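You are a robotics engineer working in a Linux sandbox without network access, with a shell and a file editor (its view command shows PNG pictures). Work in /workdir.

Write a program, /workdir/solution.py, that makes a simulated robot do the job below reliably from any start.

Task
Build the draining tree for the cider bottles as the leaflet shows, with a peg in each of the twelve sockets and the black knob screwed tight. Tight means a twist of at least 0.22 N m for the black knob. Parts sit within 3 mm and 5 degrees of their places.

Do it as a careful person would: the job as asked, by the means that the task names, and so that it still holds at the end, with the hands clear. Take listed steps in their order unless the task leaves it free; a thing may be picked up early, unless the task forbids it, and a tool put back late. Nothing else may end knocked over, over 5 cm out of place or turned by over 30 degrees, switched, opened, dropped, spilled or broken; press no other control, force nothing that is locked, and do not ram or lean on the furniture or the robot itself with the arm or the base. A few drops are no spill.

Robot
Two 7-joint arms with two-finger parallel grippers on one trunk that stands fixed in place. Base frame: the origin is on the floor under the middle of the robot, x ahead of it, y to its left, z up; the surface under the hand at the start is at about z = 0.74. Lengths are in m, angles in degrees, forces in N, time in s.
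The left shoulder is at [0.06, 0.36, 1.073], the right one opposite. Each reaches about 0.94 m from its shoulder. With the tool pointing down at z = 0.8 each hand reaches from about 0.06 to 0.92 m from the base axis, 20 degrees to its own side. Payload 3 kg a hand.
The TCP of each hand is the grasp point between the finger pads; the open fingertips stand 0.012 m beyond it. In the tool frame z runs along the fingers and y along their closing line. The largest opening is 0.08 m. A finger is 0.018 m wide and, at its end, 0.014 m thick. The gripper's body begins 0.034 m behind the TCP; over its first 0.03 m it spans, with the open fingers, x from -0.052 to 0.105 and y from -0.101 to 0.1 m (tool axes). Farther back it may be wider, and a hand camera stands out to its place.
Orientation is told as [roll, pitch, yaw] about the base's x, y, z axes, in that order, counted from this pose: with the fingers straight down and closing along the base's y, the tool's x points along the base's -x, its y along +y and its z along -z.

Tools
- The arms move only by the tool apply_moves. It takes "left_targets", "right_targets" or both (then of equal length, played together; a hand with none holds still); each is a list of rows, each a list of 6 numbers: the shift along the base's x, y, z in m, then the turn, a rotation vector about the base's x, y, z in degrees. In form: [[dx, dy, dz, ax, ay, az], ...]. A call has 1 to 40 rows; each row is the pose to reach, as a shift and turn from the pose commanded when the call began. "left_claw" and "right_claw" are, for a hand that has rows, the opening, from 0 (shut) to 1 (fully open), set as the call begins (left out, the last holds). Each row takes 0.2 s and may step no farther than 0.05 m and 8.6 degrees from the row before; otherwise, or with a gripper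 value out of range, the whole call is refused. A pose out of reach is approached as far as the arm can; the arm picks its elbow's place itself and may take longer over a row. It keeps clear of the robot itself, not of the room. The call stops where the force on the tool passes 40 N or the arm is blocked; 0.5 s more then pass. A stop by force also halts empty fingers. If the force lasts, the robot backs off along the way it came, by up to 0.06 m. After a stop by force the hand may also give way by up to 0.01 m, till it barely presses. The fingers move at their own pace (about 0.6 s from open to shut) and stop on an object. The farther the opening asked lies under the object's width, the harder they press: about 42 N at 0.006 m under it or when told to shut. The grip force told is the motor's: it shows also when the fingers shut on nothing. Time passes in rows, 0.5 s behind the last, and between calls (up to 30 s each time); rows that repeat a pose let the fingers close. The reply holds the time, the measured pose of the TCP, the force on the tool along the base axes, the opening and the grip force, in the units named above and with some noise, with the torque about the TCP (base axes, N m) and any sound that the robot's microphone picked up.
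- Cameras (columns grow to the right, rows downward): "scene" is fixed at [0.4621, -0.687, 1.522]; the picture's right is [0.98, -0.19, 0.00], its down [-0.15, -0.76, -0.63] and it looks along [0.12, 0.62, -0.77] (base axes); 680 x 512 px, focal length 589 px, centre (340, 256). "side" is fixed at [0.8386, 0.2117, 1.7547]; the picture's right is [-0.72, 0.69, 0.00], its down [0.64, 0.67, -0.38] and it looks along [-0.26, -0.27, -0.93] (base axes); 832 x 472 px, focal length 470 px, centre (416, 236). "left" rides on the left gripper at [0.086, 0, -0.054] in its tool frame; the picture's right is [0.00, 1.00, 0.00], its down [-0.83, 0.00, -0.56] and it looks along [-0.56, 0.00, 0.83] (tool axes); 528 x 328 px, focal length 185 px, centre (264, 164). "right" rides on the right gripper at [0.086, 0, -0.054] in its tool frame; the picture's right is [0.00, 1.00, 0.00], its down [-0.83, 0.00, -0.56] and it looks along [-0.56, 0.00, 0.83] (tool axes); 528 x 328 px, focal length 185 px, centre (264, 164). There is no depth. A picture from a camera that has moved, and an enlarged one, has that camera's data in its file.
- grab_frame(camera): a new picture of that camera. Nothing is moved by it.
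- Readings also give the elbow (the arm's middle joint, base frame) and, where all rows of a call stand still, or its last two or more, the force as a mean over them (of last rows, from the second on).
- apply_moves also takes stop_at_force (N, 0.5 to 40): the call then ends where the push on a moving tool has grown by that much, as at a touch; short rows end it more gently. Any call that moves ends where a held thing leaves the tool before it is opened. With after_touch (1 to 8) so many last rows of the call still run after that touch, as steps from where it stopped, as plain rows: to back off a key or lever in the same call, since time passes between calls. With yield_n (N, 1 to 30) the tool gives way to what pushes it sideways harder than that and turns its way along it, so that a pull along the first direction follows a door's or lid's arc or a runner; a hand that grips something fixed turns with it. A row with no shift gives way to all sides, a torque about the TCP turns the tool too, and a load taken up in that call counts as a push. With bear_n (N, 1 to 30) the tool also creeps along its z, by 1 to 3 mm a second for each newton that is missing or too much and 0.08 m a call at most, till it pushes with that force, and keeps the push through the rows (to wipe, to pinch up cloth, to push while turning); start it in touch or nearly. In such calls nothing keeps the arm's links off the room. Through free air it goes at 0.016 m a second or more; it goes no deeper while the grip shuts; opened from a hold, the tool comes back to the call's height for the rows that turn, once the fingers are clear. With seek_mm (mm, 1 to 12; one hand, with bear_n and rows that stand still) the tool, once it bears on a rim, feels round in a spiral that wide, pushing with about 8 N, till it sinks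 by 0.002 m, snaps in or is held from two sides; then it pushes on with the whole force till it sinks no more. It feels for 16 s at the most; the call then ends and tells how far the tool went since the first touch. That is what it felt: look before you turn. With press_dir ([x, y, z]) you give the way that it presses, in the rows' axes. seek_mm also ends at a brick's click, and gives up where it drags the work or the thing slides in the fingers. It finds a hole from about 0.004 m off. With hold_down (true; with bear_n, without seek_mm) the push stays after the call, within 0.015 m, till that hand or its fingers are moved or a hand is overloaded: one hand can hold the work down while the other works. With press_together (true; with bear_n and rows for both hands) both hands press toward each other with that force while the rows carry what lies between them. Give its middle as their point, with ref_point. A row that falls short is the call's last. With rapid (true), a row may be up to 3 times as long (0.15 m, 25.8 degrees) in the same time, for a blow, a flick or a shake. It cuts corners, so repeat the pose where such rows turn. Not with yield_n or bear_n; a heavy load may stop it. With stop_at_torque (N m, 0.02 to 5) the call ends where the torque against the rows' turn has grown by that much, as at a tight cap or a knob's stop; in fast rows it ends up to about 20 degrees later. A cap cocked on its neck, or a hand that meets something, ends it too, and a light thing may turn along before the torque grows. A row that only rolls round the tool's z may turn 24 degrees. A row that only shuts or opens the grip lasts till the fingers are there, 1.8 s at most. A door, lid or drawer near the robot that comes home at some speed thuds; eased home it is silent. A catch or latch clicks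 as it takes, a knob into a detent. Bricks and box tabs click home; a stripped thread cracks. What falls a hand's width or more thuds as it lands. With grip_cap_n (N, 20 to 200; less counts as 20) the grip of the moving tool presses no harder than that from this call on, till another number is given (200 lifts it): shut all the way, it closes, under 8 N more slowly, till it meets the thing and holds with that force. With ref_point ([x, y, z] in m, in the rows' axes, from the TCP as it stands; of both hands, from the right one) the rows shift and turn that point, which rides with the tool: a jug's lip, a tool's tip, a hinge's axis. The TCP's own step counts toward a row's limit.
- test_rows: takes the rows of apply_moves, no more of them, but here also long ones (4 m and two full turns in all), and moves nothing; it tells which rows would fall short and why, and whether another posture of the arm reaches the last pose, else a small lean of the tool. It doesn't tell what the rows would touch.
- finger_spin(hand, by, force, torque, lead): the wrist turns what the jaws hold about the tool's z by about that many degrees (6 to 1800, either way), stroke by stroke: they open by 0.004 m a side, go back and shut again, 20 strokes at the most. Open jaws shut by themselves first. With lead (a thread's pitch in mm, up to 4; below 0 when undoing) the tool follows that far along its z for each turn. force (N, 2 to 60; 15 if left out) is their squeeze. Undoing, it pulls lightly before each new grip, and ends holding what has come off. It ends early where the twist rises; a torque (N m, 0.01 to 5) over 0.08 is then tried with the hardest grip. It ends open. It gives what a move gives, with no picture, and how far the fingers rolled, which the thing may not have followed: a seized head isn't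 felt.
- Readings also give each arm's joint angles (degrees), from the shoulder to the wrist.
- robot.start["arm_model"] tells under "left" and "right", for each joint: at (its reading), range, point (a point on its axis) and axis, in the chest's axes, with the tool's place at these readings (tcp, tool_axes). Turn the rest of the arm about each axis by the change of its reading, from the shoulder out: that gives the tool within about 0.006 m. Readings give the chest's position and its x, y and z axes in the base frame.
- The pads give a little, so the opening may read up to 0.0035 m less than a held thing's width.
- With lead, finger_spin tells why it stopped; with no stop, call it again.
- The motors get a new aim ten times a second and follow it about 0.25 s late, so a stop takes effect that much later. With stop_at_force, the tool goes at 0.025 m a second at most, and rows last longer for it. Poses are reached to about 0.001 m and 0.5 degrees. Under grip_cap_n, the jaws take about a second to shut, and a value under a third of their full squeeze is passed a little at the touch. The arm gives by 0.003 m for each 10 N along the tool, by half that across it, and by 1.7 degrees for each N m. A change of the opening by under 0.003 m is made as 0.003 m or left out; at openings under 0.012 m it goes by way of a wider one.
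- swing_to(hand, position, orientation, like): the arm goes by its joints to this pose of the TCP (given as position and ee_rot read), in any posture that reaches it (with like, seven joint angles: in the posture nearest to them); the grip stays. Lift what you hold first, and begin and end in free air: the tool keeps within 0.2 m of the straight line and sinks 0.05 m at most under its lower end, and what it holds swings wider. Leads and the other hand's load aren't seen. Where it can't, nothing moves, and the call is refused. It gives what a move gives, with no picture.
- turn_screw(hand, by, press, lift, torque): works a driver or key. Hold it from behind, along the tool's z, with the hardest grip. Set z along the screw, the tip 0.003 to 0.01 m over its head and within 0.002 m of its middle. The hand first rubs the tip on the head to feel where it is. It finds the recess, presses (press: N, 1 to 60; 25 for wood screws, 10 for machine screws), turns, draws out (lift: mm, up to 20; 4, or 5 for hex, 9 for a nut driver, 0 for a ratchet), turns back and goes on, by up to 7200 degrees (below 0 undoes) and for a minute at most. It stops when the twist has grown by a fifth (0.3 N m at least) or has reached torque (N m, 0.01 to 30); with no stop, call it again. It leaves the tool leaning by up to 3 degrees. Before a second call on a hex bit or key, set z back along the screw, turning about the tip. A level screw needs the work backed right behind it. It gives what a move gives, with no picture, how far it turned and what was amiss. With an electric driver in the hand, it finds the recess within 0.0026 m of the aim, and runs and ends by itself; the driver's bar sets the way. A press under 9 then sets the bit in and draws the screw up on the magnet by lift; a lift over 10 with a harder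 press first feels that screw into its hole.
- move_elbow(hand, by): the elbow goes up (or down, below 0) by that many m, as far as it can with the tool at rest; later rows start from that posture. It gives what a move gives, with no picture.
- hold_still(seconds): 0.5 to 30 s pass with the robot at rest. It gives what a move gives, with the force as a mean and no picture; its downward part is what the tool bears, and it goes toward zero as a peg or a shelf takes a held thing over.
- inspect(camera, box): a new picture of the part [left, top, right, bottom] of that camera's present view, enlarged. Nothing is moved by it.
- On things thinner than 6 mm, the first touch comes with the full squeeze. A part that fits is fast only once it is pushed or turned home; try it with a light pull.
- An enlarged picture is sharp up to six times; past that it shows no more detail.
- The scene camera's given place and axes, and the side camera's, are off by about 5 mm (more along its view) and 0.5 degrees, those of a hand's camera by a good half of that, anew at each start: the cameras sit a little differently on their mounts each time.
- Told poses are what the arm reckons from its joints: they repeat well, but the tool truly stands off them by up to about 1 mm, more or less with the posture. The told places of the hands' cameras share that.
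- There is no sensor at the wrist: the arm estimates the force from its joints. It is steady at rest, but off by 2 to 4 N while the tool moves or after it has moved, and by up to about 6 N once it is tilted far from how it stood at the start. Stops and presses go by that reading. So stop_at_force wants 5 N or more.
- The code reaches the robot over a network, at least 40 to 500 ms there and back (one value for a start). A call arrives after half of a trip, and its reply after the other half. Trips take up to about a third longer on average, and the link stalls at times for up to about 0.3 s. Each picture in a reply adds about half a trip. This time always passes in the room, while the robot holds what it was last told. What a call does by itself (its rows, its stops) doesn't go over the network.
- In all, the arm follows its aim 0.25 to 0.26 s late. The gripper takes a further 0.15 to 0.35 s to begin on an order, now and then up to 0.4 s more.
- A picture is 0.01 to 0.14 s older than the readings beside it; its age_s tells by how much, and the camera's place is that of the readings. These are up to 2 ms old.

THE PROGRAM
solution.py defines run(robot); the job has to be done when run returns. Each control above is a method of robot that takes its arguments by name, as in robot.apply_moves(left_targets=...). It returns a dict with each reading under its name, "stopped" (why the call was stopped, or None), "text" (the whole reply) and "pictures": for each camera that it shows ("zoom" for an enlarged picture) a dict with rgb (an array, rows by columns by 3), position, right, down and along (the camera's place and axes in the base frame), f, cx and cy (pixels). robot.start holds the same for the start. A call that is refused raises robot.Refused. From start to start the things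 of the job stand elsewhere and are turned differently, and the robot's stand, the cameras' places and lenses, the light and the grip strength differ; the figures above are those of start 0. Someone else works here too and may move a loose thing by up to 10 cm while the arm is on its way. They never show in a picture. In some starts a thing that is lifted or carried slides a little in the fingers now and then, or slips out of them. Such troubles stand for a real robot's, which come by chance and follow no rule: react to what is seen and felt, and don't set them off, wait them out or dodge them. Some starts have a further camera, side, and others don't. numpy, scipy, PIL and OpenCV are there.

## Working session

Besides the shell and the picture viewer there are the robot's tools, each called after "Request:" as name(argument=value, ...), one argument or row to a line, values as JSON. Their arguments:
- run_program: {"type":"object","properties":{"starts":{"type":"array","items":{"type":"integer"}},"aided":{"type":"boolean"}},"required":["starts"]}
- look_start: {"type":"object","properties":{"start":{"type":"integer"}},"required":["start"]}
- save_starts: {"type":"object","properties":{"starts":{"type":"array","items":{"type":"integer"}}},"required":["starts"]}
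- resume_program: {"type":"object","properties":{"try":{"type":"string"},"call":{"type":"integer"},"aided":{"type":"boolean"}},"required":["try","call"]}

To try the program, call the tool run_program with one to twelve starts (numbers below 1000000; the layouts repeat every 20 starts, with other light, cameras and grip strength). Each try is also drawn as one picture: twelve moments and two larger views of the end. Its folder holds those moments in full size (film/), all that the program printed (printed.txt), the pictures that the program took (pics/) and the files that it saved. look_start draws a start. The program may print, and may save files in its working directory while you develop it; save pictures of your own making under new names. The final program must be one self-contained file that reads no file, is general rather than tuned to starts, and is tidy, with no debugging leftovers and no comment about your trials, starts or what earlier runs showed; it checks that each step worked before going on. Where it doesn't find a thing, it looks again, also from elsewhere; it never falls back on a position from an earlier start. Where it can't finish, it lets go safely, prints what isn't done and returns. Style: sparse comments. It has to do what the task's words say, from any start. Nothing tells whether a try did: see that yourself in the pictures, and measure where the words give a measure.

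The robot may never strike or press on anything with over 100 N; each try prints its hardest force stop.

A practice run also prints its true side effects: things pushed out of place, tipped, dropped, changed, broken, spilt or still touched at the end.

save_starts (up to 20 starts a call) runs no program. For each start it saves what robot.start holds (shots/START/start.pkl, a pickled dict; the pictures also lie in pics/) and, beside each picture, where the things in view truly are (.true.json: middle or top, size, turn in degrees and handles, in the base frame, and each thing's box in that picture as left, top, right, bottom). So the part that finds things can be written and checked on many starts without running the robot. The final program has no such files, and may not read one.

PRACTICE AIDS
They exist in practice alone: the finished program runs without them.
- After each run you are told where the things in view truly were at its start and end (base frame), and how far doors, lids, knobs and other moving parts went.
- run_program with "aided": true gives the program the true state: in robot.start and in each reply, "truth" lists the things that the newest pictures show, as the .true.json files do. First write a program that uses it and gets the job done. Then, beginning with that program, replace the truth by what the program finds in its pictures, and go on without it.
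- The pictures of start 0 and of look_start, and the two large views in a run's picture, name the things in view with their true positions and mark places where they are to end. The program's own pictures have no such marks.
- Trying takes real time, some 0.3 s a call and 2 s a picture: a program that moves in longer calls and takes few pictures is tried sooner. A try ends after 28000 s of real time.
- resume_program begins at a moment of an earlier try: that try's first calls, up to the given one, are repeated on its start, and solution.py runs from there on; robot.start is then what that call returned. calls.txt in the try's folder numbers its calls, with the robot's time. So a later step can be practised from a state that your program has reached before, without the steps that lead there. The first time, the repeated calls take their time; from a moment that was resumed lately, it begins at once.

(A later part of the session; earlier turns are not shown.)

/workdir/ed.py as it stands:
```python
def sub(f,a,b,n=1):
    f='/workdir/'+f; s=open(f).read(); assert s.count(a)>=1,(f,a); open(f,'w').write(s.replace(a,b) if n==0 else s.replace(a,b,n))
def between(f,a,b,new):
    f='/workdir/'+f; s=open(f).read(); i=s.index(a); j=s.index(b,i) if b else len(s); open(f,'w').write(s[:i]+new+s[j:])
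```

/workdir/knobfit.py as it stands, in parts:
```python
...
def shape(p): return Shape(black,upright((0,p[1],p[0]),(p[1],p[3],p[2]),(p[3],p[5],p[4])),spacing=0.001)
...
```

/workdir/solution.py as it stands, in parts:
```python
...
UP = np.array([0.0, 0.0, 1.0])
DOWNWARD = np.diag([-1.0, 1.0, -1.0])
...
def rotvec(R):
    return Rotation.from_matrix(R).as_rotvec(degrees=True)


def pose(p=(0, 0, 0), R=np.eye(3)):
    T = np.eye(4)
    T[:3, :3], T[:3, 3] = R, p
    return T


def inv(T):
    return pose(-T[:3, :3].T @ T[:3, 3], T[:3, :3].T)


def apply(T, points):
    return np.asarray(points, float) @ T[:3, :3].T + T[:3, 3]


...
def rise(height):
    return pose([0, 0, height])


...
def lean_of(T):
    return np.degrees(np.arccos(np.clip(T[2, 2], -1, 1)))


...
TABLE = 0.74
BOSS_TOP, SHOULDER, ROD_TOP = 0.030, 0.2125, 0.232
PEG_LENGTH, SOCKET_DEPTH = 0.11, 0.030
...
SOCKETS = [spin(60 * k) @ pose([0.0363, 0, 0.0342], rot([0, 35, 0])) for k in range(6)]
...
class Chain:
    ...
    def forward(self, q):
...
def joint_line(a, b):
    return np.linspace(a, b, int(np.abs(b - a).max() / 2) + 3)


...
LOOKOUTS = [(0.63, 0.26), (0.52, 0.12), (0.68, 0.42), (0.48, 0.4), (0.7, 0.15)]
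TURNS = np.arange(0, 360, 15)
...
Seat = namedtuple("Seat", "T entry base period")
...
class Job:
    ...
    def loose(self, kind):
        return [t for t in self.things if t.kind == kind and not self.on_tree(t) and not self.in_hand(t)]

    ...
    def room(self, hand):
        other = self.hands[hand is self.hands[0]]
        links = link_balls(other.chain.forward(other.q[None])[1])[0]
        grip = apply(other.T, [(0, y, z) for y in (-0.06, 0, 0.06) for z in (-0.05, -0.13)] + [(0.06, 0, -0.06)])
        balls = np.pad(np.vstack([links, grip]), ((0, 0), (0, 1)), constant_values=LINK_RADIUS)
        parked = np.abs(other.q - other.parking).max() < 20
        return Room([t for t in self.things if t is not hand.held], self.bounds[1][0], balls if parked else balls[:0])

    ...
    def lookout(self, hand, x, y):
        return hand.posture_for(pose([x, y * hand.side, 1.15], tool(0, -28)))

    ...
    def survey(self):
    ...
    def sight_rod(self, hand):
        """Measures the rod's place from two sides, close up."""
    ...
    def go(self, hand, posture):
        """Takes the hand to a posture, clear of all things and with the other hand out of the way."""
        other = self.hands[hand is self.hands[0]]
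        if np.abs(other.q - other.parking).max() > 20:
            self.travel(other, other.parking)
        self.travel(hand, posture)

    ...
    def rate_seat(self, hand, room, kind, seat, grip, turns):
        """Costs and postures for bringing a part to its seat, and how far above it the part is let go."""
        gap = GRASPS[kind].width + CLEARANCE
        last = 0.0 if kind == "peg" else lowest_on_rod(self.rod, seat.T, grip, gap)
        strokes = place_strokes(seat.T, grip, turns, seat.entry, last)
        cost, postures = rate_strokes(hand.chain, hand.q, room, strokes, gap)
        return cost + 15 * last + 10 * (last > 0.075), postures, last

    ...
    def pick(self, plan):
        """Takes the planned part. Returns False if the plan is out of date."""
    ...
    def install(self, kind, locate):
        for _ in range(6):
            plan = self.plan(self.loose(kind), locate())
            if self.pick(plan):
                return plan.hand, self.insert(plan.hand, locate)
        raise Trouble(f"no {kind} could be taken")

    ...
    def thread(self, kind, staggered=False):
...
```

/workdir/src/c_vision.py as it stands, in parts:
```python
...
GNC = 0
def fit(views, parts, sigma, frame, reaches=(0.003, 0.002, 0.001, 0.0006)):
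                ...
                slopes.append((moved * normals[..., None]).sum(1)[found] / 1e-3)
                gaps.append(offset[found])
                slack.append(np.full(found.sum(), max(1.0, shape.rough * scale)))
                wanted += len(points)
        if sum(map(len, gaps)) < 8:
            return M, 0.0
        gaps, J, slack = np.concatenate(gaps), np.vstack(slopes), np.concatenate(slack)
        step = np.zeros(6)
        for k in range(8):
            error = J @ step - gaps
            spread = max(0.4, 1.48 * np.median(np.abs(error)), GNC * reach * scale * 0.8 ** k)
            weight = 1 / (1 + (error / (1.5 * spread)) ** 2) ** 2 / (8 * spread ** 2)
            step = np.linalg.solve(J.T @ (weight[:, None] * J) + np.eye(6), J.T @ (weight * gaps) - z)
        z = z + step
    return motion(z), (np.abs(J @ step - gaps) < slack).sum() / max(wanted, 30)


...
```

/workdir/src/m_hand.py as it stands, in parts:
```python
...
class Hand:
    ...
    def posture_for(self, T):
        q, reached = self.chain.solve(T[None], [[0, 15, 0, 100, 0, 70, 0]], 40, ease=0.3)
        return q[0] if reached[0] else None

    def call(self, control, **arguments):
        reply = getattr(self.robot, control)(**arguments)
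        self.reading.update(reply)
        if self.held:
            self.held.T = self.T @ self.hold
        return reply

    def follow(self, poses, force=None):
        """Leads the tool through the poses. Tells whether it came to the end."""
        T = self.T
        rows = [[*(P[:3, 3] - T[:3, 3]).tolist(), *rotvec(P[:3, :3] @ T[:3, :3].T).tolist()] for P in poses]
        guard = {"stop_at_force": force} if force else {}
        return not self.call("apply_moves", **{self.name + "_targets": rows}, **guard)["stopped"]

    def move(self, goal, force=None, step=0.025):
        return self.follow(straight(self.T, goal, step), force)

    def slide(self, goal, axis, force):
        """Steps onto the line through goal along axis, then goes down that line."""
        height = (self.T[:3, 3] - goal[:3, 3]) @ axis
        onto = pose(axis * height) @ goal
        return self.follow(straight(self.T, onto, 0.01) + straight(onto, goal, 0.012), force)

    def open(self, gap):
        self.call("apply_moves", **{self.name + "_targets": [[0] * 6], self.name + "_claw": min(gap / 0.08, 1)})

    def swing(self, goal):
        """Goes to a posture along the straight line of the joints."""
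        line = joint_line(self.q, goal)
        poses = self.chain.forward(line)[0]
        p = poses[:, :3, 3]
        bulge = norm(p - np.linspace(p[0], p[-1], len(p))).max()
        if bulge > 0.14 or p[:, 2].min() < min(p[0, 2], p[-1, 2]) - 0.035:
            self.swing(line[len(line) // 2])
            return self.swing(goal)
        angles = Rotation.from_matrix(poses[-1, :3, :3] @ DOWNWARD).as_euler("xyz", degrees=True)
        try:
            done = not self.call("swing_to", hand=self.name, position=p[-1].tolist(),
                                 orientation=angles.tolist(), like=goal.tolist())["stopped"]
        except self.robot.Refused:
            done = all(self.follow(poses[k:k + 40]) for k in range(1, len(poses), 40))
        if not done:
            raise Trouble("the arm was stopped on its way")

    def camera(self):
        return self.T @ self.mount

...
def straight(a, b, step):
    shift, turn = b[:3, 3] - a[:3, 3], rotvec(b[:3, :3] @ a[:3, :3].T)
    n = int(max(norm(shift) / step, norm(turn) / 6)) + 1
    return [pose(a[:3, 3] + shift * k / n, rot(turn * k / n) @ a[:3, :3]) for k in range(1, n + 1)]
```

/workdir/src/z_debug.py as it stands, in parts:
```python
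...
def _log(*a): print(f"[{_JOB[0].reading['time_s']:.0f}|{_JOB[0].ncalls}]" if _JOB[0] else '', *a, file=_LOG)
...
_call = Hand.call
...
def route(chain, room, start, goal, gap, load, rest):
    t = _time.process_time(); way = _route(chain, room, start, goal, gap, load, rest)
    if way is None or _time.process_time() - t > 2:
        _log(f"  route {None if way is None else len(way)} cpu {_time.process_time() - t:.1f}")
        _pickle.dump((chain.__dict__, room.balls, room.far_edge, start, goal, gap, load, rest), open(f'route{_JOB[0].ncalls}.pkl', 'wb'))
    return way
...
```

```bash
cd /workdir && cat src/n_job.py
```

```text
# ---------------------------------------------------------------- the job

COUNTS = {"dish": 1, "block": 2, "hub": 2, "spacer": 1, "washer": 1, "knob": 1}
FOOTPRINT = {"dish": 0.125, "block": 0.055, "hub": 0.04}
LOOKOUTS = [(0.63, 0.26), (0.52, 0.12), (0.68, 0.42), (0.48, 0.4), (0.7, 0.15)]
TURNS = np.arange(0, 360, 15)
KNOB_TORQUE = 0.45
THREAD_START = 0.008

Plan = namedtuple("Plan", "cost hand part grip posture")
# pose of the part when home, height over it at which the part meets the rod or socket, what carries it,
# and the period of the turns about its axis that are as good (0 for any)
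Seat = namedtuple("Seat", "T entry base period")


def level(T, z):
    return pose([T[0, 3], T[1, 3], z]) @ spin(yaw_of(T))


class Job:
    def __init__(self, robot):
        self.robot, self.reading = robot, dict(robot.start)
        self.hands = [Hand(robot, name, self.reading) for name in HANDS]
        self.things, self.stack = [], []
        self.dish = self.rod = self.bounds = None

    # ---- what is where

    def loose(self, kind):
        return [t for t in self.things if t.kind == kind and not self.on_tree(t) and not self.in_hand(t)]

    def in_hand(self, thing):
        return any(hand.held is thing for hand in self.hands)

    def on_tree(self, thing):
        return thing.base is not None and (thing.base is self.dish or self.on_tree(thing.base))

    def carried(self, thing):
        """The thing and all that it carries."""
        return [thing] + [c for t in self.things if t.base is thing for c in self.carried(t)]

    def shift(self, thing, T):
        motion = T @ inv(thing.T)
        for t in self.carried(thing):
            t.T = motion @ t.T

    def room(self, hand):
        other = self.hands[hand is self.hands[0]]
        links = link_balls(other.chain.forward(other.q[None])[1])[0]
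        grip = apply(other.T, [(0, y, z) for y in (-0.06, 0, 0.06) for z in (-0.05, -0.13)] + [(0.06, 0, -0.06)])
        balls = np.pad(np.vstack([links, grip]), ((0, 0), (0, 1)), constant_values=LINK_RADIUS)
        parked = np.abs(other.q - other.parking).max() < 20
        return Room([t for t in self.things if t is not hand.held], self.bounds[1][0], balls if parked else balls[:0])

    # ---- looking

    def view(self, hand, points=None, margin=0.01):
        picture = hand.picture(points, margin)
        return View(picture, hand.camera(), hand.gain, [Body(gripper(hand.gap), hand.T)] + self.things)

    def calibrate(self, hand):
        """Finds the hand camera's colour cast and its true place on the gripper."""
        view = self.view(hand)
        hand.gain = white_balance(view)
        best = 0
        for gap in (0.08, 0.05, 0.025):
            hand.open(gap)
            picture = hand.picture(pads(hand.gap).edges[:, :2].reshape(-1, 3) @ hand.T[:3, :3].T + hand.T[:3, 3])
            mount, share = mount_from_pads(picture, hand.gap, hand.gain)
            if share > best:
                best, hand.mount = share, mount
            if best > 0.7:
                break
        if best < 0.4:
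            raise Trouble(f"the {hand.name} camera doesn't show the fingers clearly")

    def settle(self, view, thing, reach=0.008):
        """Fits a thing that stands upright near its known pose. Tells whether it is there."""
        group = self.carried(thing)
        view = view.without(*group)
        hub = thing.kind == "hub"
        yaws = range(-12, 13, 4) if hub else range(-4, 5, 2) if thing.kind == "block" else [0]
        T, _ = sweep([view], thing.shape, [thing.T @ spin(a) for a in yaws], grid(reach, 0.0015))
        sigma = [0.003, 0.003, 1e-6, 0.2, 0.2, 5 if len(yaws) > 1 else 1e-6]
        motion, share = fit([view], [(thing.shape, T)], sigma, T)
        if share > 0.45:
            self.shift(thing, level(motion @ T, thing.T[2, 3]))
        return share > 0.45

    def free_cells(self, ignored):
        low, high = self.bounds
        cells = ((FLOOR[..., :2] > low) & (FLOOR[..., :2] < high)).all(-1)
        for t in self.things:
            if t.kind in FOOTPRINT and t is not ignored and not self.in_hand(t):
                cells &= norm(FLOOR[..., :2] - t.T[:2, 3]) > FOOTPRINT[t.kind]
        return cells

    def spot(self, thing, views):
        """Searches the views, a dict by hand, for the thing and makes sure of it in a closer picture."""
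        clear = {hand: view.without(*self.carried(thing)) for hand, view in views.items()}
        before = thing.T
        cells = self.free_cells(thing) & np.any([view.overlooks(FLOOR + TABLE * UP) for view in views.values()], 0)
        for score, T in search(list(clear.values()), thing.kind, cells)[:3]:
            if score < 0.15:
                break
            self.shift(thing, T)
            for hand in sorted(clear, key=lambda h: norm(clear[h].eye - T[:3, 3])):
                if clear[hand].sees(thing.points).mean() > 0.4:
                    if self.settle(self.view(hand, thing.points, 0.015), thing):
                        return True
        self.shift(thing, before)
        return False

    def lookout(self, hand, x, y):
        return hand.posture_for(pose([x, y * hand.side, 1.15], tool(0, -28)))

    def find(self, thing, first):
        """Looks for the thing from one place after another."""
        for x, y in LOOKOUTS:
            for hand in sorted(self.hands, key=lambda h: h is not first):
                posture = self.lookout(hand, x, y)
                if posture is not None:
                    self.go(hand, posture)
                    if self.spot(thing, {hand: self.view(hand)}):
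                        return
        raise Trouble(f"the {thing.kind} is nowhere to be seen")

    def survey(self):
        for hand in self.hands:
            hand.move(pose([0, 0, max(SAFE_HEIGHT - hand.T[2, 3], 0)]) @ hand.T)
        for hand in sorted(self.hands, key=lambda h: h.side * h.T[1, 3]):
            hand.swing(self.lookout(hand, *LOOKOUTS[0]))
        for hand in self.hands:
            self.calibrate(hand)
        views = {hand: self.view(hand) for hand in self.hands}
        self.bounds = table_bounds(list(views.values()))
        leaflet, score = search_leaflet(list(views.values()), self.bounds[1][0])
        if score > 0.3:
            self.things.append(Thing("leaflet", leaflet))
        missing = []
        for kind, count in COUNTS.items():
            for _ in range(count):
                thing = self.add_thing(kind)
                for view in views.values():
                    view.blockers[1:] = self.things
                if not self.spot(thing, views):
                    missing.append(thing)
        for thing in missing:
            self.find(thing, self.hands[0])

    def add_thing(self, kind):
        """A thing whose place isn't known yet, with all that it carries."""
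        thing = Thing(kind, rise(-1))
        self.things.append(thing)
        if kind == "dish":
            self.dish, self.rod = thing, Thing("rod", thing.T, thing)
            self.things.append(self.rod)
        elif kind == "block":
            self.things += [Thing("peg", thing.T @ hole, thing) for hole in HOLES]
        return thing

    def notice_moves(self, hand):
        """Looks over the table for things that no longer stand where they did. Tells if there were any."""
        view, moved = self.view(hand), False
        for thing in [t for kind in COUNTS for t in self.loose(kind)]:
            clear = view.without(*self.carried(thing))
            if clear.overlooks(thing.T[:3, 3]) and clear.sees(thing.points).mean() > 0.7:
                band = LOOKS[thing.kind].band
                if sweep([clear], thing.shape, [thing.T], grid(0.006, 0.002), band)[1] < 0.25:
                    before = thing.T
                    moved |= self.spot(thing, {hand: view}) and norm((thing.T - before)[:3, 3]) > 0.008
        return moved

    def measure_hold(self, view, hand):
        """Finds how the held part sits in the fingers now."""
        part = hand.held
        view = view.without(part)
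        sigma = [0.0015, 0.0004, 0.0015, 0.3, 1.5, 0.3]
        T = part.T
        motion, share = fit([view], [(part.shape, T)], sigma, hand.T)
        if share < 0.5:
            T2, _ = sweep([view], part.shape, [part.T], grid(0.012, 0.001, part.T[:3, 2], (0, 0, 0))[::25])
            motion2, share2 = fit([view], [(part.shape, T2)], sigma, hand.T)
            if share2 > share + 0.15:
                motion, T = motion2, T2
        part.T = motion @ T
        hand.hold = inv(hand.T) @ part.T

    def measure_rod(self, views, sigma, frame):
        """Fits the rod's top and tells whether it is there."""
        top = self.dish.T[:3, 3] + ROD_TOP * UP
        views = [view.without(self.rod) for view in views]
        motion, share = fit(views, [(self.rod.shape, self.rod.T)], sigma, pose(top, frame),
                            (0.005, 0.003, 0.002, 0.001, 0.0006))
        if share > 0.4:
            self.shift(self.dish, pose((apply(motion, top) - top) * [1, 1, 0]) @ self.dish.T)
        return share > 0.4

    def sight_rod(self, hand):
        """Measures the rod's place from two sides, close up."""
        top = self.dish.T[:3, 3] + ROD_TOP * UP
        strokes = np.array([[pose(top + 0.035 * UP, tool(heading, 0))] for heading in TURNS])
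        cost, postures = rate_strokes(hand.chain, hand.q, self.room(hand), strokes, hand.gap)
        first = (cost + np.roll(cost, -6)).argmin()
        views = []
        for k in (first, (first + 6) % len(TURNS)):
            self.go(hand, postures[k])
            views.append(self.view(hand, top + np.outer([0, -0.08], UP)))
        return self.measure_rod(views, [0.003, 0.003, 0.001, 0.5, 0.5, 1e-6], np.eye(3))

    # ---- moving

    def go(self, hand, posture):
        """Takes the hand to a posture, clear of all things and with the other hand out of the way."""
        other = self.hands[hand is self.hands[0]]
        if np.abs(other.q - other.parking).max() > 20:
            self.travel(other, other.parking)
        self.travel(hand, posture)

    def travel(self, hand, posture):
        load = None
        if hand.held:
            balls = hand.held.shape.balls[::3]
            load = np.column_stack([apply(hand.hold, balls[:, :3]), balls[:, 3]])
        way = route(hand.chain, self.room(hand), hand.q, posture, hand.gap, load, hand.rest)
        if way is None:
            raise Trouble("there is no free way for the arm")
        for stop in way:
            hand.swing(stop)

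    def rate_seat(self, hand, room, kind, seat, grip, turns):
        """Costs and postures for bringing a part to its seat, and how far above it the part is let go."""
        gap = GRASPS[kind].width + CLEARANCE
        last = 0.0 if kind == "peg" else lowest_on_rod(self.rod, seat.T, grip, gap)
        strokes = place_strokes(seat.T, grip, turns, seat.entry, last)
        cost, postures = rate_strokes(hand.chain, hand.q, room, strokes, gap)
        return cost + 15 * last + 10 * (last > 0.075), postures, last

    def plan(self, parts, seat):
        """The hand, part and grip that are best for both picking up and putting in."""
        kind, best = parts[0].kind, Plan(np.inf, *[None] * 4)
        gap = GRASPS[kind].width + CLEARANCE
        turns = TURNS if len(parts) < 3 else TURNS[::2]
        for tilt in GRASPS[kind].tilts:
            grip = grip_pose(kind, tilt)
            for hand in self.hands:
                base = abs(tilt) / 40 + 0.5 * (tilt < 0) + 0.3 * (np.abs(hand.q - hand.parking).max() < 20)
                if base > best.cost:
                    continue
                room = self.room(hand)
                place = base + self.rate_seat(hand, room, kind, seat, grip, TURNS)[0]
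                if place.min() >= best.cost:
                    continue
                if seat.period:
                    place = np.array([place[wrap(TURNS - a, seat.period) == 0].min() for a in turns])
                else:
                    place = place.min()
                for part in parts:
                    pick, postures = rate_strokes(hand.chain, hand.q, room, pick_strokes(part, grip, turns), gap)
                    total = pick + place - 0.1 * sum(p.base is part.base for p in parts)
                    k = total.argmin()
                    if total[k] < best.cost:
                        best = Plan(total[k], hand, part, spin(turns[k]) @ grip, postures[k])
        if best.hand is None:
            raise Trouble(f"no hand can take a {kind} to its place")
        return best

    # ---- picking up and putting in

    def check_grip(self, hand):
        part = hand.held
        if hand.gap < GRASPS[part.kind].width - 0.006:
            hand.held = None
            raise Trouble(f"the {part.kind} isn't in the fingers")

    def pick(self, plan):
        """Takes the planned part. Returns False if the plan is out of date."""
        hand, part, grip = plan.hand, plan.part, plan.grip
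        self.go(hand, plan.posture)
        hand.open(GRASPS[part.kind].width + CLEARANCE)
        if self.notice_moves(hand):
            return False
        high = hand.T
        hand.move(rise(HOVER) @ part.T @ grip)
        ground = part.base or part
        view = self.view(hand, np.vstack([part.points, ground.points]))
        if not self.settle(view, ground):
            hand.move(high)
            self.find(ground, hand)
            return False
        if not hand.slide(part.T @ grip, UP, 10):
            hand.move(high)
            raise Trouble(f"the fingers met something over the {part.kind}")
        hand.open(0)
        hold = inv(hand.T) @ part.T
        hand.held, hand.hold, part.base = part, pose([0, -hold[1, 3], 0]) @ hold, None
        self.check_grip(hand)
        hand.move(rise(high[2, 3] - hand.T[2, 3]) @ hand.T)
        self.check_grip(hand)
        return True

    def bring(self, hand, locate):
        """Takes the held part in front of its seat. Returns the seat, the tool's pose there and the last height."""
        part = hand.held
        for _ in range(4):
            seat, grip = locate(), inv(hand.hold)
            turns = np.arange(0, 360, seat.period or 15)
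            cost, postures, last = self.rate_seat(hand, self.room(hand), part.kind, seat, grip, turns)
            if not np.isfinite(cost.min()):
                raise Trouble(f"the {part.kind} can't be brought to its place in this grip")
            turn = spin(turns[cost.argmin()])
            self.go(hand, postures[cost.argmin()])
            self.check_grip(hand)
            target = seat.base.points if part.kind == "peg" else apply(self.dish.T, [[0, 0, ROD_TOP - 0.05]])
            view = self.view(hand, np.vstack([part.points, target] + [t.points for t in self.stack[-1:]]))
            self.measure_hold(view, hand)
            if not (self.settle(view, seat.base) if part.kind == "peg" else self.measure_rod([view], [1e-6, 0.001, 0.001, 0.5, 0.5, 1e-6], rot([0, 0, yaw_of(hand.T @ rise(0) @ spin(90)) - 90])) or True):
                self.find(self.dish, hand)
                continue
            seat = locate()
            return seat, seat.T @ turn @ inv(hand.hold), last
        raise Trouble("the place on the tree isn't seen clearly")

    def feed(self, hand, goal, axis, overshoot, tolerance):
        """Pushes gently along axis to goal, feeling round where the part catches on an edge."""
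        sideways = np.array([hand.T[:3, 1], np.cross(axis, hand.T[:3, 1])])
        rings = [r * np.array([np.cos(a), np.sin(a)]) for r, n in ((0, 1), (0.0013, 6), (0.0026, 8))
                 for a in np.arange(n) * 2 * np.pi / n]
        centre, deepest, tries = np.zeros(2), np.inf, 0
        while tries < len(rings):
            offset = centre + rings[tries]
            hand.slide(pose(offset @ sideways - overshoot * axis) @ goal, axis, 10)
            left = (hand.T[:3, 3] - goal[:3, 3]) @ axis
            if left < tolerance:
                return left
            if left < deepest - 0.004:
                centre, deepest, tries = offset, left, 0
            tries += 1
            hand.move(pose(0.003 * axis) @ hand.T)
        raise Trouble(f"the {hand.held.kind} doesn't go in")

    def insert(self, hand, locate):
        part = hand.held
        seat, home, last = self.bring(hand, locate)
        axis = seat.T[:3, 2]
        if part.kind == "knob":
            last = THREAD_START
        hand.move(pose((seat.entry + 0.012) * axis) @ home)
        hand.slide(pose((seat.entry + 0.004) * axis) @ home, axis, None)
        overshoot = 0.006 if last < 0.001 or part.kind == "knob" else 0
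        self.feed(hand, pose(last * axis) @ home, axis, overshoot, max(0.003, min(0.012, seat.entry - last - 0.023)) if part.kind != "peg" else 0.012)
        self.check_grip(hand)
        hand.held = None
        part.T, part.base = home @ hand.hold, seat.base
        if part.kind == "knob":
            self.tighten(hand)
        hand.open(GRASPS[part.kind].width + CLEARANCE)
        hand.move(pose((seat.entry + LEAD) * axis) @ home)
        return part

    def tighten(self, hand):
        for _ in range(6):
            reply = hand.call("finger_spin", hand=hand.name, by=1800, force=15, torque=KNOB_TORQUE, lead=1.25)
            if "torque" in (reply["stopped"] or ""):
                return
        raise Trouble("the knob doesn't come tight")

    def install(self, kind, locate):
        for _ in range(6):
            plan = self.plan(self.loose(kind), locate())
            if self.pick(plan):
                return plan.hand, self.insert(plan.hand, locate)
        raise Trouble(f"no {kind} could be taken")

    # ---- the leaflet's steps

    def thread(self, kind, staggered=False):
        height = BOSS_TOP + sum(HEIGHTS[t.kind] for t in self.stack)

        def locate():
            yaw = yaw_of(self.stack[0].T) + 30 if staggered else 0
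            T = pose(self.dish.T[:3, 3] + height * UP) @ spin(yaw)
            return Seat(T, ROD_TOP - height, self.dish, 60 if staggered else 0)

        hand, part = self.install(kind, locate)
        part.T = level(part.T, TABLE + height)
        self.stack.append(part)
        return hand, part

    def add_pegs(self, hub):
        for socket in sorted(SOCKETS, key=lambda S: -(hub.T @ S)[0, 3]):
            self.install("peg", lambda: Seat(hub.T @ socket @ rise(-SOCKET_DEPTH), SOCKET_DEPTH, hub, 0))

    def build(self):
        self.survey()
        self.sight_rod(self.hands[int(self.dish.T[1, 3] < 0)])
        _, lower = self.thread("hub")
        self.add_pegs(lower)
        self.thread("spacer")
        _, upper = self.thread("hub", staggered=True)
        self.thread("washer")
        self.thread("knob")
        self.add_pegs(upper)
        for hand in self.hands:
            self.travel(hand, hand.parking)


def run(robot):
    Job(robot).build()
```

```bash
cd /workdir && cat src/z_debug.py mk.sh ed.py lg.sh bench.py mock.py
```

```text
# ---- debugging layer (not part of the final program)
import time as _time, pickle as _pickle, sys as _sys, traceback as _tb
np.set_printoptions(precision=1, suppress=True, linewidth=200)
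_LOG = open('log.txt', 'w', buffering=1); _JOB = [None]; _N = [0]; _T0 = _time.time()
def _log(*a): print(f"[{_JOB[0].reading['time_s']:.0f}|{_JOB[0].ncalls}]" if _JOB[0] else '', *a, file=_LOG)
def _truth(T, shape):
    tr = _JOB[0].reading.get('truth') or []
    if len(shape.edges): return ''
    c = apply(T, shape.middle if shape is not SHAPES['dish'] and shape is not SHAPES['rod'] else [0, 0, 0.116])
    if not tr: return ''
    t = min(tr, key=lambda t: norm(c - t['centre']))
    return f" truth{(c - t['centre']) * 1000}" + (f" dyaw {wrap(yaw_of(T) - t['yaw'], 60):.1f}" if 'hub' in t['name'] else '') if norm(c - t['centre']) < 0.02 else ''
_fit = fit
def fit(views, parts, sigma, frame, *a, **k):
    M, share = _fit(views, parts, sigma, frame, *a, **k)
    _N[0] += 1; names = '+'.join(next((n for n, s in SHAPES.items() if s is p[0]), 'pads') for p in parts)
    D = inv(frame) @ M @ frame; who = _sys._getframe(1).f_code.co_name
    _log(f"  fit#{_N[0]} {who} {names} share {share:.2f} d{D[:3, 3] * 1000} r{rotvec(D[:3, :3])} at{(M @ parts[0][1])[:3, 3] * 1000}" + _truth(M @ parts[0][1], parts[0][0]))
    _pickle.dump(([dict(rgb=cv2.imencode('.jpg', np.clip(v.rgb, 0, 255).astype(np.uint8), [1, 97])[1], f=v.f, cx=v.centre[0], cy=v.centre[1], camera=v.camera, blockers=[(getattr(b, 'kind', None) or b.shape.boxes[0][0][1] * 2, b.T) for b in v.blockers]) for v in views], names, [p[1] for p in parts], sigma, frame, a, M, share, who), open(f'fit{_N[0]:03d}.pkl', 'wb'))
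    v = views[0]; im = np.clip(v.rgb, 0, 255)[:, :, ::-1].astype(np.uint8).copy()
    for sh, T in parts:
        for u in v.project(apply(M @ T, v.outline(sh, M @ T)[0])): im[int(u[1]), int(u[0])] = (0, 255, 0)
    cv2.putText(im, f"{_N[0]} {who} {share:.2f}", (3, 14), 0, 0.5, (0, 255, 255), 1); cv2.imwrite(f'fit{_N[0]:03d}.jpg', im)
    return M, share
_call = Hand.call
def _hcall(self, control, **k):
    F0 = self.T
    r = _call(self, control, **k); _JOB[0].ncalls += 1
    extra = [l[:110] for l in r['text'].split('\n') if l.startswith(('heard', 'fingers rolled', 'strokes'))]
    if r['stopped'] or extra: _log(f"  {self.name} {control} {(r['stopped'] or '')[:75]} {extra or ''} p{self.T[:3, 3] * 1000} gap {self.gap}")
    if control == 'swing_to' and np.abs(self.q - k['like']).max() > 12: _log('  posture off', self.q, k['like'])
    if k.get(self.name + '_claw') == 0: _log(f"  grip gap {self.gap}")
    return r
Hand.call = _hcall
def _wrap(cls, name, show=lambda a, r: ''):
    f = getattr(cls, name)
    def g(self, *a, **k):
        t = _time.process_time()
        try: r = f(self, *a, **k)
        except Trouble as e: _log(f"{name}: TROUBLE {e}"); raise
        s = show(a, r)
        if s is not None: _log(f"{name} {s} cpu {_time.process_time() - t:.1f}")
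        return r
    setattr(cls, name, g)
_wrap(Job, 'plan', lambda a, p: f"{p.part.kind} {p.hand.name} cost {p.cost:.2f} lean {180 - lean_of(p.grip):.0f} at{p.part.T[:3, 3] * 1000} q{p.posture.round()}")
_wrap(Job, 'feed', lambda a, r: f"left {r * 1000:.1f} F{a[0].reading[a[0].name + '_ft_force']}")
_wrap(Job, 'bring', lambda a, r: f"last {r[2] * 1000:.0f} q{a[0].q.round()} gap {a[0].gap}")
_mh = Job.measure_hold
def _jmh(self, view, hand):
    H = hand.hold; _mh(self, view, hand); D = hand.hold @ inv(H)
    if norm(D[:3, 3]) > 0.0025 or norm(rotvec(D[:3, :3])) > 1.5: _log(f"SLID {hand.held.kind} {D[:3, 3] * 1000} {rotvec(D[:3, :3])}")
Job.measure_hold = _jmh
_wrap(Job, 'find', lambda a, r: a[0].kind)
_wrap(Job, 'notice_moves', lambda a, r: 'MOVED' if r else None)
_wrap(Job, 'survey', lambda a, r: f"{_JOB[0].bounds} " + ' '.join(f"{t.kind}{t.T[:2, 3] * 1000}" for t in _JOB[0].things if t.kind != 'peg'))
_wrap(Job, 'pick', lambda a, r: None if r else 'again')
_init = Job.__init__
def _jinit(self, robot): _init(self, robot); self.ncalls = 0; _JOB[0] = self
Job.__init__ = _jinit
_run = run
def run(robot):
    try: _run(robot)
    except Exception: _log('CRASH', ' < '.join(f'{f.name}:{f.lineno}' for f in _tb.extract_tb(_sys.exc_info()[2])[::-1] if f.name != 'g'), repr(_sys.exc_info()[1])); print('CRASH')
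    finally:
        _log(f"real {_time.time() - _T0:.0f} cpu {_time.process_time():.0f}")
        _pickle.dump([(t.kind, t.T) for t in _JOB[0].things], open('things.pkl', 'wb'))
_route = route
def route(chain, room, start, goal, gap, load, rest):
    t = _time.process_time(); way = _route(chain, room, start, goal, gap, load, rest)
    if way is None or _time.process_time() - t > 2:
        _log(f"  route {None if way is None else len(way)} cpu {_time.process_time() - t:.1f}")
        _pickle.dump((chain.__dict__, room.balls, room.far_edge, start, goal, gap, load, rest), open(f'route{_JOB[0].ncalls}.pkl', 'wb'))
    return way
_install = Job.install
def _jinstall(self, kind, locate):
    try: return _install(self, kind, locate)
    except Trouble as e:
        _log('GATHER', kind, e)
        for h in self.hands:
            _log('  hand', h.name, h.gap, h.T[:3, 3] * 1000, h.held and h.held.kind)
            if np.abs(h.q - h.parking).max() > 20:
                self.view(h); h.move(rise(0.04) @ h.T, 15)
                if h.held: raise
        for t in self.things:
            if t.kind == kind and t.base is None and t.T[2, 3] > 0.7405: self.things.remove(t); lost = t; break
        else: raise
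        for h in self.hands:
            self.go(h, self.lookout(h, 0.55, 0.2)); self.view(h); r = h.call('grab_frame', camera='scene')
            _log('  truth', [(t['name'][:5], np.round(t['centre'], 3).tolist(), np.round(t['size'], 3).tolist()) for t in r.get('truth', []) if t['centre'][2] < 0.795])
        self.things.append(lost); lost.base = self.dish; lost.T = rise(-1)
        return self.hands[0], lost
Job.install = _jinstall
#!/bin/bash
cd /workdir; cat src/[a-y]_*.py > lib.py; cp lib.py solution.py
if [ "$1" != final ]; then cat src/z_debug.py >> solution.py; fi
python3 -m py_compile solution.py
def sub(f,a,b,n=1):
    f='/workdir/'+f; s=open(f).read(); assert s.count(a)>=1,(f,a); open(f,'w').write(s.replace(a,b) if n==0 else s.replace(a,b,n))
def between(f,a,b,new):
    f='/workdir/'+f; s=open(f).read(); i=s.index(a); j=s.index(b,i) if b else len(s); open(f,'w').write(s[:i]+new+s[j:])
#!/bin/bash
# condensed log: anomalies only
for d in "$@"; do echo "== $d"; grep -v 'grip gap\|\] plan \|\] survey\|bring last \|finger_spin  \[\|rose to the torque\|apply_moves stopped in row [0-9]* ([a-z]* hand): the force on the tool changed\|feed left -\?[0-3]\.' $d/log.txt | awk '!/fit#/ || /share 0\.[0-4]/' | sed 's/  */ /g' | cut -c1-${W:-170}; done
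import pickle,glob,sys,time,importlib
import lib as L
from lib import *
np.set_printoptions(precision=2,suppress=True,linewidth=200)
def load(f):
    vs,names,Ts,sigma,frame,a,M,share,who=pickle.load(open(f,'rb'))
    views=[]
    for v in vs:
        v=dict(v,rgb=cv2.imdecode(v['rgb'],1))
        views.append(View(v,v['camera'],1.0,[Thing(k,T) if isinstance(k,str) else Body(gripper(k),T) for k,T in v['blockers']]))
    return dict(views=views,names=names,Ts=Ts,sigma=sigma,frame=frame,M=M,share=share,who=who,f=f,T=M@Ts[0])
def index(pat='runs/018_*'):
    import re
    out=[]
    for d in sorted(glob.glob(pat)):
        for m in re.finditer(r'fit#(\d+) (\w+) (\S+) share ([\d.]+)',open(d+'/log.txt').read()): out.append((f'{d}/fit{int(m[1]):03d}.pkl',m[2],m[3],float(m[4])))
    return out
def draw(view,parts,text='',scale=1):
    im=np.clip(view.rgb,0,255)[:,:,::-1].astype(np.uint8).copy()
    for k,(sh,T) in enumerate(parts):
        for u in view.project(apply(T,view.outline(sh,T)[0])): cv2.circle(im,(int(u[0]),int(u[1])),1,[(0,255,0),(255,0,255),(0,255,255)][k%3],-1)
    cv2.putText(im,text,(3,16),0,0.55,(0,255,255),2); return im
if __name__=='__main__':
    I=index(); from collections import defaultdict
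    g=defaultdict(list)
    for f,who,n,s in I: g[who,n].append(s)
    for k,v in g.items(): print(k,len(v),np.percentile(v,[0,5,25,50,100]))
import sys,os,pickle,importlib.util,numpy as np
import lib as L
from lib import *
COL=dict(hub=(130,35,30),spacer=(40,55,90),washer=(200,170,70),knob=(45,46,48),peg=(185,150,115),dish=(205,200,182),rod=(130,128,120),block=(145,120,92),leaflet=(180,172,155))
class Refused(Exception): pass
class Mock:
    Refused=Refused
    def __init__(s,n,events=None):
        s.start=pickle.load(open(f'/workdir/shots/{n}/start.pkl','rb')); lay=pickle.load(open(f'/workdir/lay/{n}.pkl','rb')); s.near=lay['near']
        s.th=[]; s.t=0; s.rng=np.random.default_rng(n); s.events=events; s.worst=1; s.nspin=0; s.picks=0
        for k,T in lay['things']:
            t=Thing(k,T); s.th.append(t)
            if k=='dish': s.dish=t; s.th.append(Thing('rod',T,t))
            if k=='block': s.th+=[Thing('peg',T@H,t) for H in HOLES]
        s.ch={h:Chain(s.start,h) for h in HANDS}; s.q={h:np.array(s.start[h+'_joint angles'],float) for h in HANDS}
        s.gap={h:0.08 for h in HANDS}; s.held={h:None for h in HANDS}; s.hold={}
        s.mount={h:pose(MOUNT[:3,3]+s.rng.normal(0,0.002,3),rot(s.rng.normal(0,0.17,3))@MOUNT[:3,:3]) for h in HANDS}
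    def T(s,h): return s.ch[h].forward(s.q[h][None])[0][0]
    def reply(s,stopped=None,**k):
        r=dict(stopped=stopped,text='',time_s=s.t,**k)
        for h in HANDS:
            T=s.T(h); r[h+'_position']=T[:3,3].round(4).tolist(); r[h+'_ee_rot']=Rotation.from_matrix(T[:3,:3]@DOWNWARD).as_euler('xyz',degrees=True).round(1).tolist()
            r[h+'_joint angles']=s.q[h].round(1).tolist(); r[h+'_finger_gap']=s.gap[h]; r[h+'_ft_force']=[0,0,0]
        return r
    def setq(s,h,q):
        s.q[h]=q
        if s.held[h]: s.held[h].T=s.T(h)@s.hold[h]
    def watch(s,h,qs,what):
        f=Room([t for t in s.th if t is not s.held[h]],s.near+0.72).space(s.ch[h],np.array(qs),s.gap[h]).min()
        if f<-0.0015: print(f'  mock: {h} touches something in {what} at t={s.t:.0f}: {f*1000:.1f}')
    def stack_top(s,p): return TABLE+BOSS_TOP+sum(HEIGHTS[t.kind] for t in s.th if t.kind in HEIGHTS and t.base is s.dish and t is not p)
    def sunk(s,p):
        if p.kind=='peg':
            for hub in [t for t in s.th if t.kind=='hub' and t.base is s.dish]:
                for S in SOCKETS:
                    for e in(0,0.11):
                        x=apply(inv(hub.T@S),apply(p.T,[0,0,e]))
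                        if norm(x[:2])<0.007 and -0.04<x[2]<0: return (-x[2]-(0.03 if norm(x[:2])<0.0025 else 0)),hub
        elif norm((p.T-s.dish.T)[:2,3])<0.012:
            z=min(p.T[2,3],apply(p.T,[0,0,HEIGHTS[p.kind]])[2]); off=norm((p.T-s.dish.T)[:2,3])
            return (TABLE+ROD_TOP if off>0.003 else TABLE+SHOULDER if off>0.0015 and p.kind!='knob' else s.stack_top(p)+0.008*(p.kind=='knob'))-z,s.dish
        return TABLE-p.points[:,2].min()-0.0005,None
    def apply_moves(s,stop_at_force=None,**k):
        h='left' if 'left_targets' in k else 'right'; rows=np.array(k[h+'_targets'],float); assert len(rows)<=40
        d=np.diff(np.vstack([np.zeros(6),rows]),axis=0); assert norm(d[:,:3]).max()<=0.05
        if h+'_claw' in k:
            g=k[h+'_claw']*0.08; p=s.held[h]
            if p and g>s.gap[h]:
                s.held[h]=None; _,p.base=s.sunk(p)
                if p.base is s.dish: p.T=pose([*s.dish.T[:2,3],s.stack_top(p)])@spin(yaw_of(p.T))
            elif not p:
                for t in s.th:
                    if t.kind in GRASPS and g<GRASPS[t.kind].width<s.gap[h]:
                        x=apply(inv(s.T(h)),apply(t.T,np.outer(np.linspace(0,HEIGHTS.get(t.kind,0.11),40),UP)))
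                        m=(np.abs(x[:,0])<0.009)&(np.abs(x[:,1])<s.gap[h]/2)&(np.abs(x[:,2]-0.003)<0.009)
                        if m.any(): s.held[h]=t; s.hold[h]=pose([0,-x[m,1].mean(),0])@inv(s.T(h))@t.T; t.base=None; g=GRASPS[t.kind].width-0.001; s.picks+=1; break
            else: g=s.gap[h]
            s.gap[h]=g
        T0=s.T(h); qs=[s.q[h]]; prev=np.zeros(6)
        for r in rows:
            for f in np.linspace(0,1,(int(norm((r-prev)[:3])/0.001) if stop_at_force and s.held[h] else 0)+2)[1:]:
                x=prev+(r-prev)*f; q,ok=s.ch[h].solve(pose(T0[:3,3]+x[:3],rot(x[3:])@T0[:3,:3])[None],s.q[h][None],5)
                b=s.sunk(s.held[h])[0] if s.held[h] else 0
                old=s.q[h]; s.setq(h,q[0])
                if s.held[h] and s.sunk(s.held[h])[0]>max(b,0.0005)+1e-4: s.setq(h,old); s.watch(h,qs,'rows'); return s.reply('force')
            if not ok[0]: print('  mock: row out of reach',s.t)
            prev=r; qs.append(s.q[h]); s.t+=0.2
        s.watch(h,qs,'rows'); s.t+=0.5
        if s.events: s.events(s,h,'rows')
        return s.reply()
    def swing_to(s,hand,position,orientation,like):
        s.watch(hand,joint_line(s.q[hand],np.array(like)),'swing'); s.t+=1+np.abs(s.q[hand]-like).max()/50; s.setq(hand,np.array(like))
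        if s.events: s.events(s,hand,'swing')
        return s.reply()
    def finger_spin(s,hand,**k):
        s.nspin+=1; s.t+=60; s.apply_moves(**{hand+'_targets':[[0]*6],hand+'_claw':0.7})
        return s.reply('the twist at the wrist rose to the torque asked for' if s.nspin>2 else None)
    def render(s,h,box):
        z=528/(box[2]-box[0]); P=dict(rgb=np.zeros((328,528,3)),f=185.1*z,cx=(264-box[0])*z,cy=(164-box[1])*z)
        T=s.T(h); v=View(P,T@s.mount[h]); uv=np.stack(np.meshgrid(np.arange(528)+.5,np.arange(328)+.5),-1).reshape(-1,2); R=v.ray(uv)
        g=v.ground(uv,TABLE); dist=norm(g-v.eye); on=(g[:,0]>s.near)&(g[:,0]<s.near+0.72)&(g[:,1]>-0.6)&(g[:,1]<0.7)
        im=np.where(on[:,None],[85.,105,118],[150.,135,110]); y=s.gap[h]/2
        B=[(t.shape,t.T,COL[t.kind]) for t in s.th]+[(Shape(None,boxes=mirrored([((-.0087,y,-.00605),(.0087,y+.00817,.009)),((.008,y,-.00605),(.00871,y+.00933,.009))])),T,(50,50,50)),
           (Shape(None,boxes=mirrored([((-.0086,y+.00817,-.036),(.0086,y+.014,.009))])+[((-.02,-.1,-.11),(.02,.1,-.034))],spacing=0.05),T,(210,210,210))]
        for sh,Tb,c in B:
            e=apply(inv(Tb),v.eye); r=R@Tb[:3,:3]; i=np.flatnonzero(norm(np.cross(r,sh.middle-e))<sh.radius)
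            if len(i): d=sh.hits(e,r[i]); m=(d<dist[i])&(d>0); dist[i[m]]=d[m]; im[i[m]]=c
        P['rgb']=np.clip(cv2.GaussianBlur(im.reshape(328,528,3),(0,0),0.8)+s.rng.normal(0,2,(328,528,3)),0,255).astype(np.uint8); return P
    def grab_frame(s,camera): return s.reply(pictures={camera:s.render(camera,[0,0,528,328])})
    def inspect(s,camera,box): return s.reply(pictures={'zoom':s.render(camera,box)})
    def verdict(s):
        on=[t for t in s.th if t.base is s.dish and t.kind!='rod']; on.sort(key=lambda t:t.T[2,3]); hubs=[t for t in on if t.kind=='hub']
        return ' '.join(t.kind for t in on)+f" pegs {[sum(t.base is h for t in s.th) for h in hubs]} stagger {wrap(yaw_of(hubs[-1].T)-yaw_of(hubs[0].T)-30,60) if hubs else 0:.1f} t={s.t:.0f}"
def go(n,events=None,tag=''):
    d=f'/workdir/mk/{n}{tag}'; os.system(f'rm -rf {d}'); os.makedirs(d); os.chdir(d)
    sp=importlib.util.spec_from_file_location('sol','/workdir/solution.py'); m=importlib.util.module_from_spec(sp); sp.loader.exec_module(m)
    r=Mock(n,events); m.run(r); print(n,tag,r.verdict(),open('log.txt').read().split('\n')[-2]); os.system("grep -h 'CRASH\\|TROUBLE' log.txt | cut -c1-220 | head -5")
if __name__=='__main__':
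    for n in sys.argv[1:]: go(int(n))
```

```bash
cd /workdir && python3 - <<'E'
from ed import *
sub('src/c_vision.py','GNC = 0\n','')
sub('src/c_vision.py',', GNC * reach * scale * 0.8 ** k)',')')
sub('src/c_vision.py','for k in range(8):\n            error','for _ in range(8):\n            error')
E
./mk.sh; ls runs/018_start43 | grep -v fit; tail -12 runs/018_start43/log.txt | cut -c1-260; echo; tail -12 runs/018_start39/log.txt | cut -c1-260; tail -5 runs/018_start39/calls.txt | cut -c1-400; tail -4 runs/018_start43/calls.txt | cut -c1-300; du -sh runs; df -h . | tail -1
```

```text
calls.txt
film
film.png
log.txt
pics
printed.txt
solution.py
things.pkl
[124|88]   left apply_moves stopped in row 3 (left hand): the force on the tool changed by as much as w  p[624.8 177.4 861.6] gap 0.0092
[124|88] feed left 12.0 F[2.3, -1.1, -2.1] cpu 0.1
[126|90] plan peg left cost 0.31 lean 0 at[ 417.3 -111.5  744. ] q[ 49.  22.   4. 118.  -2.  40.  79.] cpu 0.9
[133|96]   fit#18 settle block share 0.78 d[ 0.5 -0.3  0. ] r[-0.1 -0.1 -0.1] at[398.2 -97.3 740. ]
[137|98]   grip gap 0.0092
[140|100]   left swing_to stopped (left hand): the held thing left the tool; the commanded pose is no ['heard: thud'] p[598.  -12.9 886.7] gap 0.0
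[140|100]   posture off [31.9 43.3  2.4 79.   2.4 78.7 54.7] [24.55856590748673, 57.88518522315789, -0.04967250759879313, 52.23780951147062, -0.08602810583863285, 104.94535980624468, 44.677261840405194]
[140|100] bring: TROUBLE the arm was stopped on its way
[140|100] GATHER peg the arm was stopped on its way
[140|100]   hand left 0.0 [598.  -12.9 886.7] peg
[143|102] CRASH swing:845 < travel:1098 < go:1087 < bring:1181 < insert:1213 < install:1241 < _jinstall:1356 < add_pegs:1261 < build:1267 < run:1278 < run:1342 Trouble('the arm was stopped on its way')
[143|102] real 183 cpu 18

[619|282]   fit#57 settle block share 0.91 d[-0.6  0.5  0. ] r[-0.1 -0.  -0. ] at[434.7 370.3 740. ]
[623|284]   grip gap 0.0091
[627|287]   fit#58 measure_hold peg share 0.84 d[-0.3  0.1 -0. ] r[ 0.  -0.5 -0. ] at[430.9 125.2 934.8]
[627|287]   fit#59 settle hub share 0.57 d[-0.1 -0.2 -0. ] r[0.  0.  1.5] at[474.1  97.7 881. ]
[627|287] bring last 0 q[ 58.  10.   5. 118. -35.  48. -21.] gap 0.0091 cpu 0.4
[633|290]   right apply_moves stopped in row 5 (right hand): the force on the tool changed by as much as   p[414.  131.8 963.2] gap 0.0091
[633|290] feed left 0.3 F[-1.7, 1.2, -0.4] cpu 0.0
[635|292] plan peg right cost 1.69 lean 30 at[422.6 422.6 744. ] q[ 66.  61.  -0.  60. -18.  32.  32.] cpu 1.2
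[642|297]   fit#60 settle block share 0.95 d[0.9 0.2 0. ] r[-0.  -0.1  0.4] at[434.7 371.3 740. ]
[646|299]   grip gap 0.0091
[655|301] CRASH _answer:53 < call:67 < call:804 < _hcall:1308 < follow:815 < <genexpr>:843 < swing:843 < travel:1098 < go:1087 < bring:1181 < insert:1213 < install:1241 < _jinstall:1356 < add_pegs:1261 < build:1272 < run:1278 < run:1342 Refused('row 1 steps fa
[655|301] real 691 cpu 45
297 641.8 s inspect
298 644.5 s apply_moves
299 645.9 s apply_moves
300 647.2 s apply_moves
301 655.0 s apply_moves
99 138.3 s apply_moves
100 140.5 s swing_to
101 140.6 s grab_frame
102 142.8 s apply_moves
739M	runs
/dev/vda        252G  2.3G   79G   3% /
```

```bash
cd /workdir && python3 - <<'E'
from ed import *
between('src/m_hand.py','        except self.robot.Refused:','        if not done:','''        except self.robot.Refused:
            rows = [P for a, b in zip([self.T, *poses[1:]], poses[1:]) for P in straight(a, b, 0.04)]
            done = all(self.follow(rows[k:k + 40]) for k in range(0, len(rows), 40))
''')
between('src/z_debug.py','_install = Job.install',None,'')
sub('src/z_debug.py','''    r = _call(self, control, **k); _JOB[0].ncalls += 1''','''    try: r = _call(self, control, **k); _JOB[0].ncalls += 1
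    except self.robot.Refused as e: _log('  REFUSED', control, str(e)[:300], 'q', self.q, 'to', np.array(k.get('like', 0))); raise''')
E
cat > exp_drop.py <<'E'

def _mosaic(job, hand, tag):
    tiles = []
    for j in range(3):
        row = []
        for i in range(3):
            box = [i * 176, j * 109, (i + 1) * 176, (j + 1) * 109]
            p = hand.call('inspect', camera=hand.name, box=box)['pictures']['zoom']
            row.append(dict(p, rgb=cv2.imencode('.jpg', p['rgb'], [1, 97])[1], box=box))
        tiles += row
    r = hand.call('grab_frame', camera=hand.name); p = r['pictures'][hand.name]
    _pickle.dump(dict(tiles=tiles, whole=p, camera=hand.camera(), gain=hand.gain, T=hand.T, gap=hand.gap, truth=r.get('truth'), bounds=job.bounds,
                      things=[(t.kind, t.T) for t in job.things]), open(f'mos_{tag}.pkl', 'wb'))

def _drop(job, kind, seat, rng, where):
    for _ in range(3):
        plan = job.plan(job.loose(kind), seat)
        if job.pick(plan): break
    hand = plan.hand; part = hand.held
    if where > 0:
        cost, postures, last = job.rate_seat(hand, job.room(hand), kind, seat, inv(hand.hold), TURNS)
        balls = part.shape.balls[::3]; load = np.column_stack([apply(hand.hold, balls[:, :3]), balls[:, 3]])
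        way = [hand.q] + list(route(hand.chain, job.room(hand), hand.q, postures[cost.argmin()], hand.gap, load, hand.rest))
        lines = [joint_line(a, b) for a, b in zip(way, way[1:])]; n = int(where * sum(map(len, lines)))
        for l in lines:
            if n >= len(l): hand.swing(l[-1]); n -= len(l)
            else:
                if n > 1: hand.swing(l[n])
                poses = hand.chain.forward(l[min(n + 1, len(l) - 1):][:8])[0]; break
        rows = [P for a, b in zip([hand.T, *poses], poses) for P in straight(a, b, 0.04)]
    else: rows = [hand.T]
    T = hand.T; at = part.T
    hand.held = None
    r = hand.call('apply_moves', **{hand.name + '_targets': [[*(P[:3, 3] - T[:3, 3]).tolist(), *rotvec(P[:3, :3] @ T[:3, :3].T).tolist()] for P in rows], hand.name + '_claw': (hand.gap + 0.012) / 0.08})
    hand.call('hold_still', seconds=1.5)
    _log('DROP', kind, where, 'from', at[:3, 3] * 1000, f'lean {lean_of(at):.0f}')
    job.things.remove(part)
    hand.move(rise(0.05) @ hand.T, 15)

def run(robot):
    job = Job(robot); rng = np.random.default_rng(int(abs(robot.start['left_position'][0] * 1e4)))
    try:
        job.survey(); job.sight_rod(job.hands[int(job.dish.T[1, 3] < 0)])
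        _, lower = job.thread('hub')
        socks = sorted(SOCKETS, key=lambda S: -(lower.T @ S)[0, 3])
        seat = lambda k: Seat(lower.T @ socks[k] @ rise(-SOCKET_DEPTH), SOCKET_DEPTH, lower, 0)
        for k in range(2): job.install('peg', lambda: seat(k))
        top = Seat(pose(job.dish.T[:3, 3] + 0.141 * UP), ROD_TOP - 0.141, job.dish, 0)
        for kind, where in [('hub', rng.uniform(0.1, 0.7)), ('knob', rng.uniform(0, 0.8)), ('spacer', rng.uniform(0, 0.8)), ('washer', rng.uniform(0, 0.8)),
                            ('peg', 0), ('peg', rng.uniform(0.1, 0.3)), ('peg', rng.uniform(0.3, 0.6)), ('peg', rng.uniform(0.6, 0.95)), ('peg', rng.uniform(0.05, 0.9))]:
            try: _drop(job, kind, seat(3) if kind == 'peg' else top, rng, where)
            except Trouble as e:
                _log('skip', kind, e)
                for h in job.hands:
                    if h.held: h.open(0.05); job.things.remove(h.held); h.held = None
                    h.move(rise(0.05) @ h.T, 15)
        for k, (x, y) in enumerate(LOOKOUTS[:2]):
            for h in job.hands:
                job.go(h, job.lookout(h, x, y)); h.open(0.08); _mosaic(job, h, f'{h.name}{k}')
        h = job.hands[1]; T = pose([job.bounds[0][0] + 0.04, -0.45, TABLE + 0.04], DOWNWARD)
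        job.go(h, h.posture_for(rise(0.1) @ T)); h.open(0.025); h.move(T); h.slide(rise(-0.04) @ T, UP, 6); _log('TOUCH', h.T[2, 3] - TABLE, h.reading['right_ft_force'])
        h.move(rise(0.2) @ T)
    except Exception: _log('CRASH', _tb.format_exc())
E
./mk.sh; cat exp_drop.py >> solution.py; python3 -m py_compile solution.py
```

```text
(no output)
```

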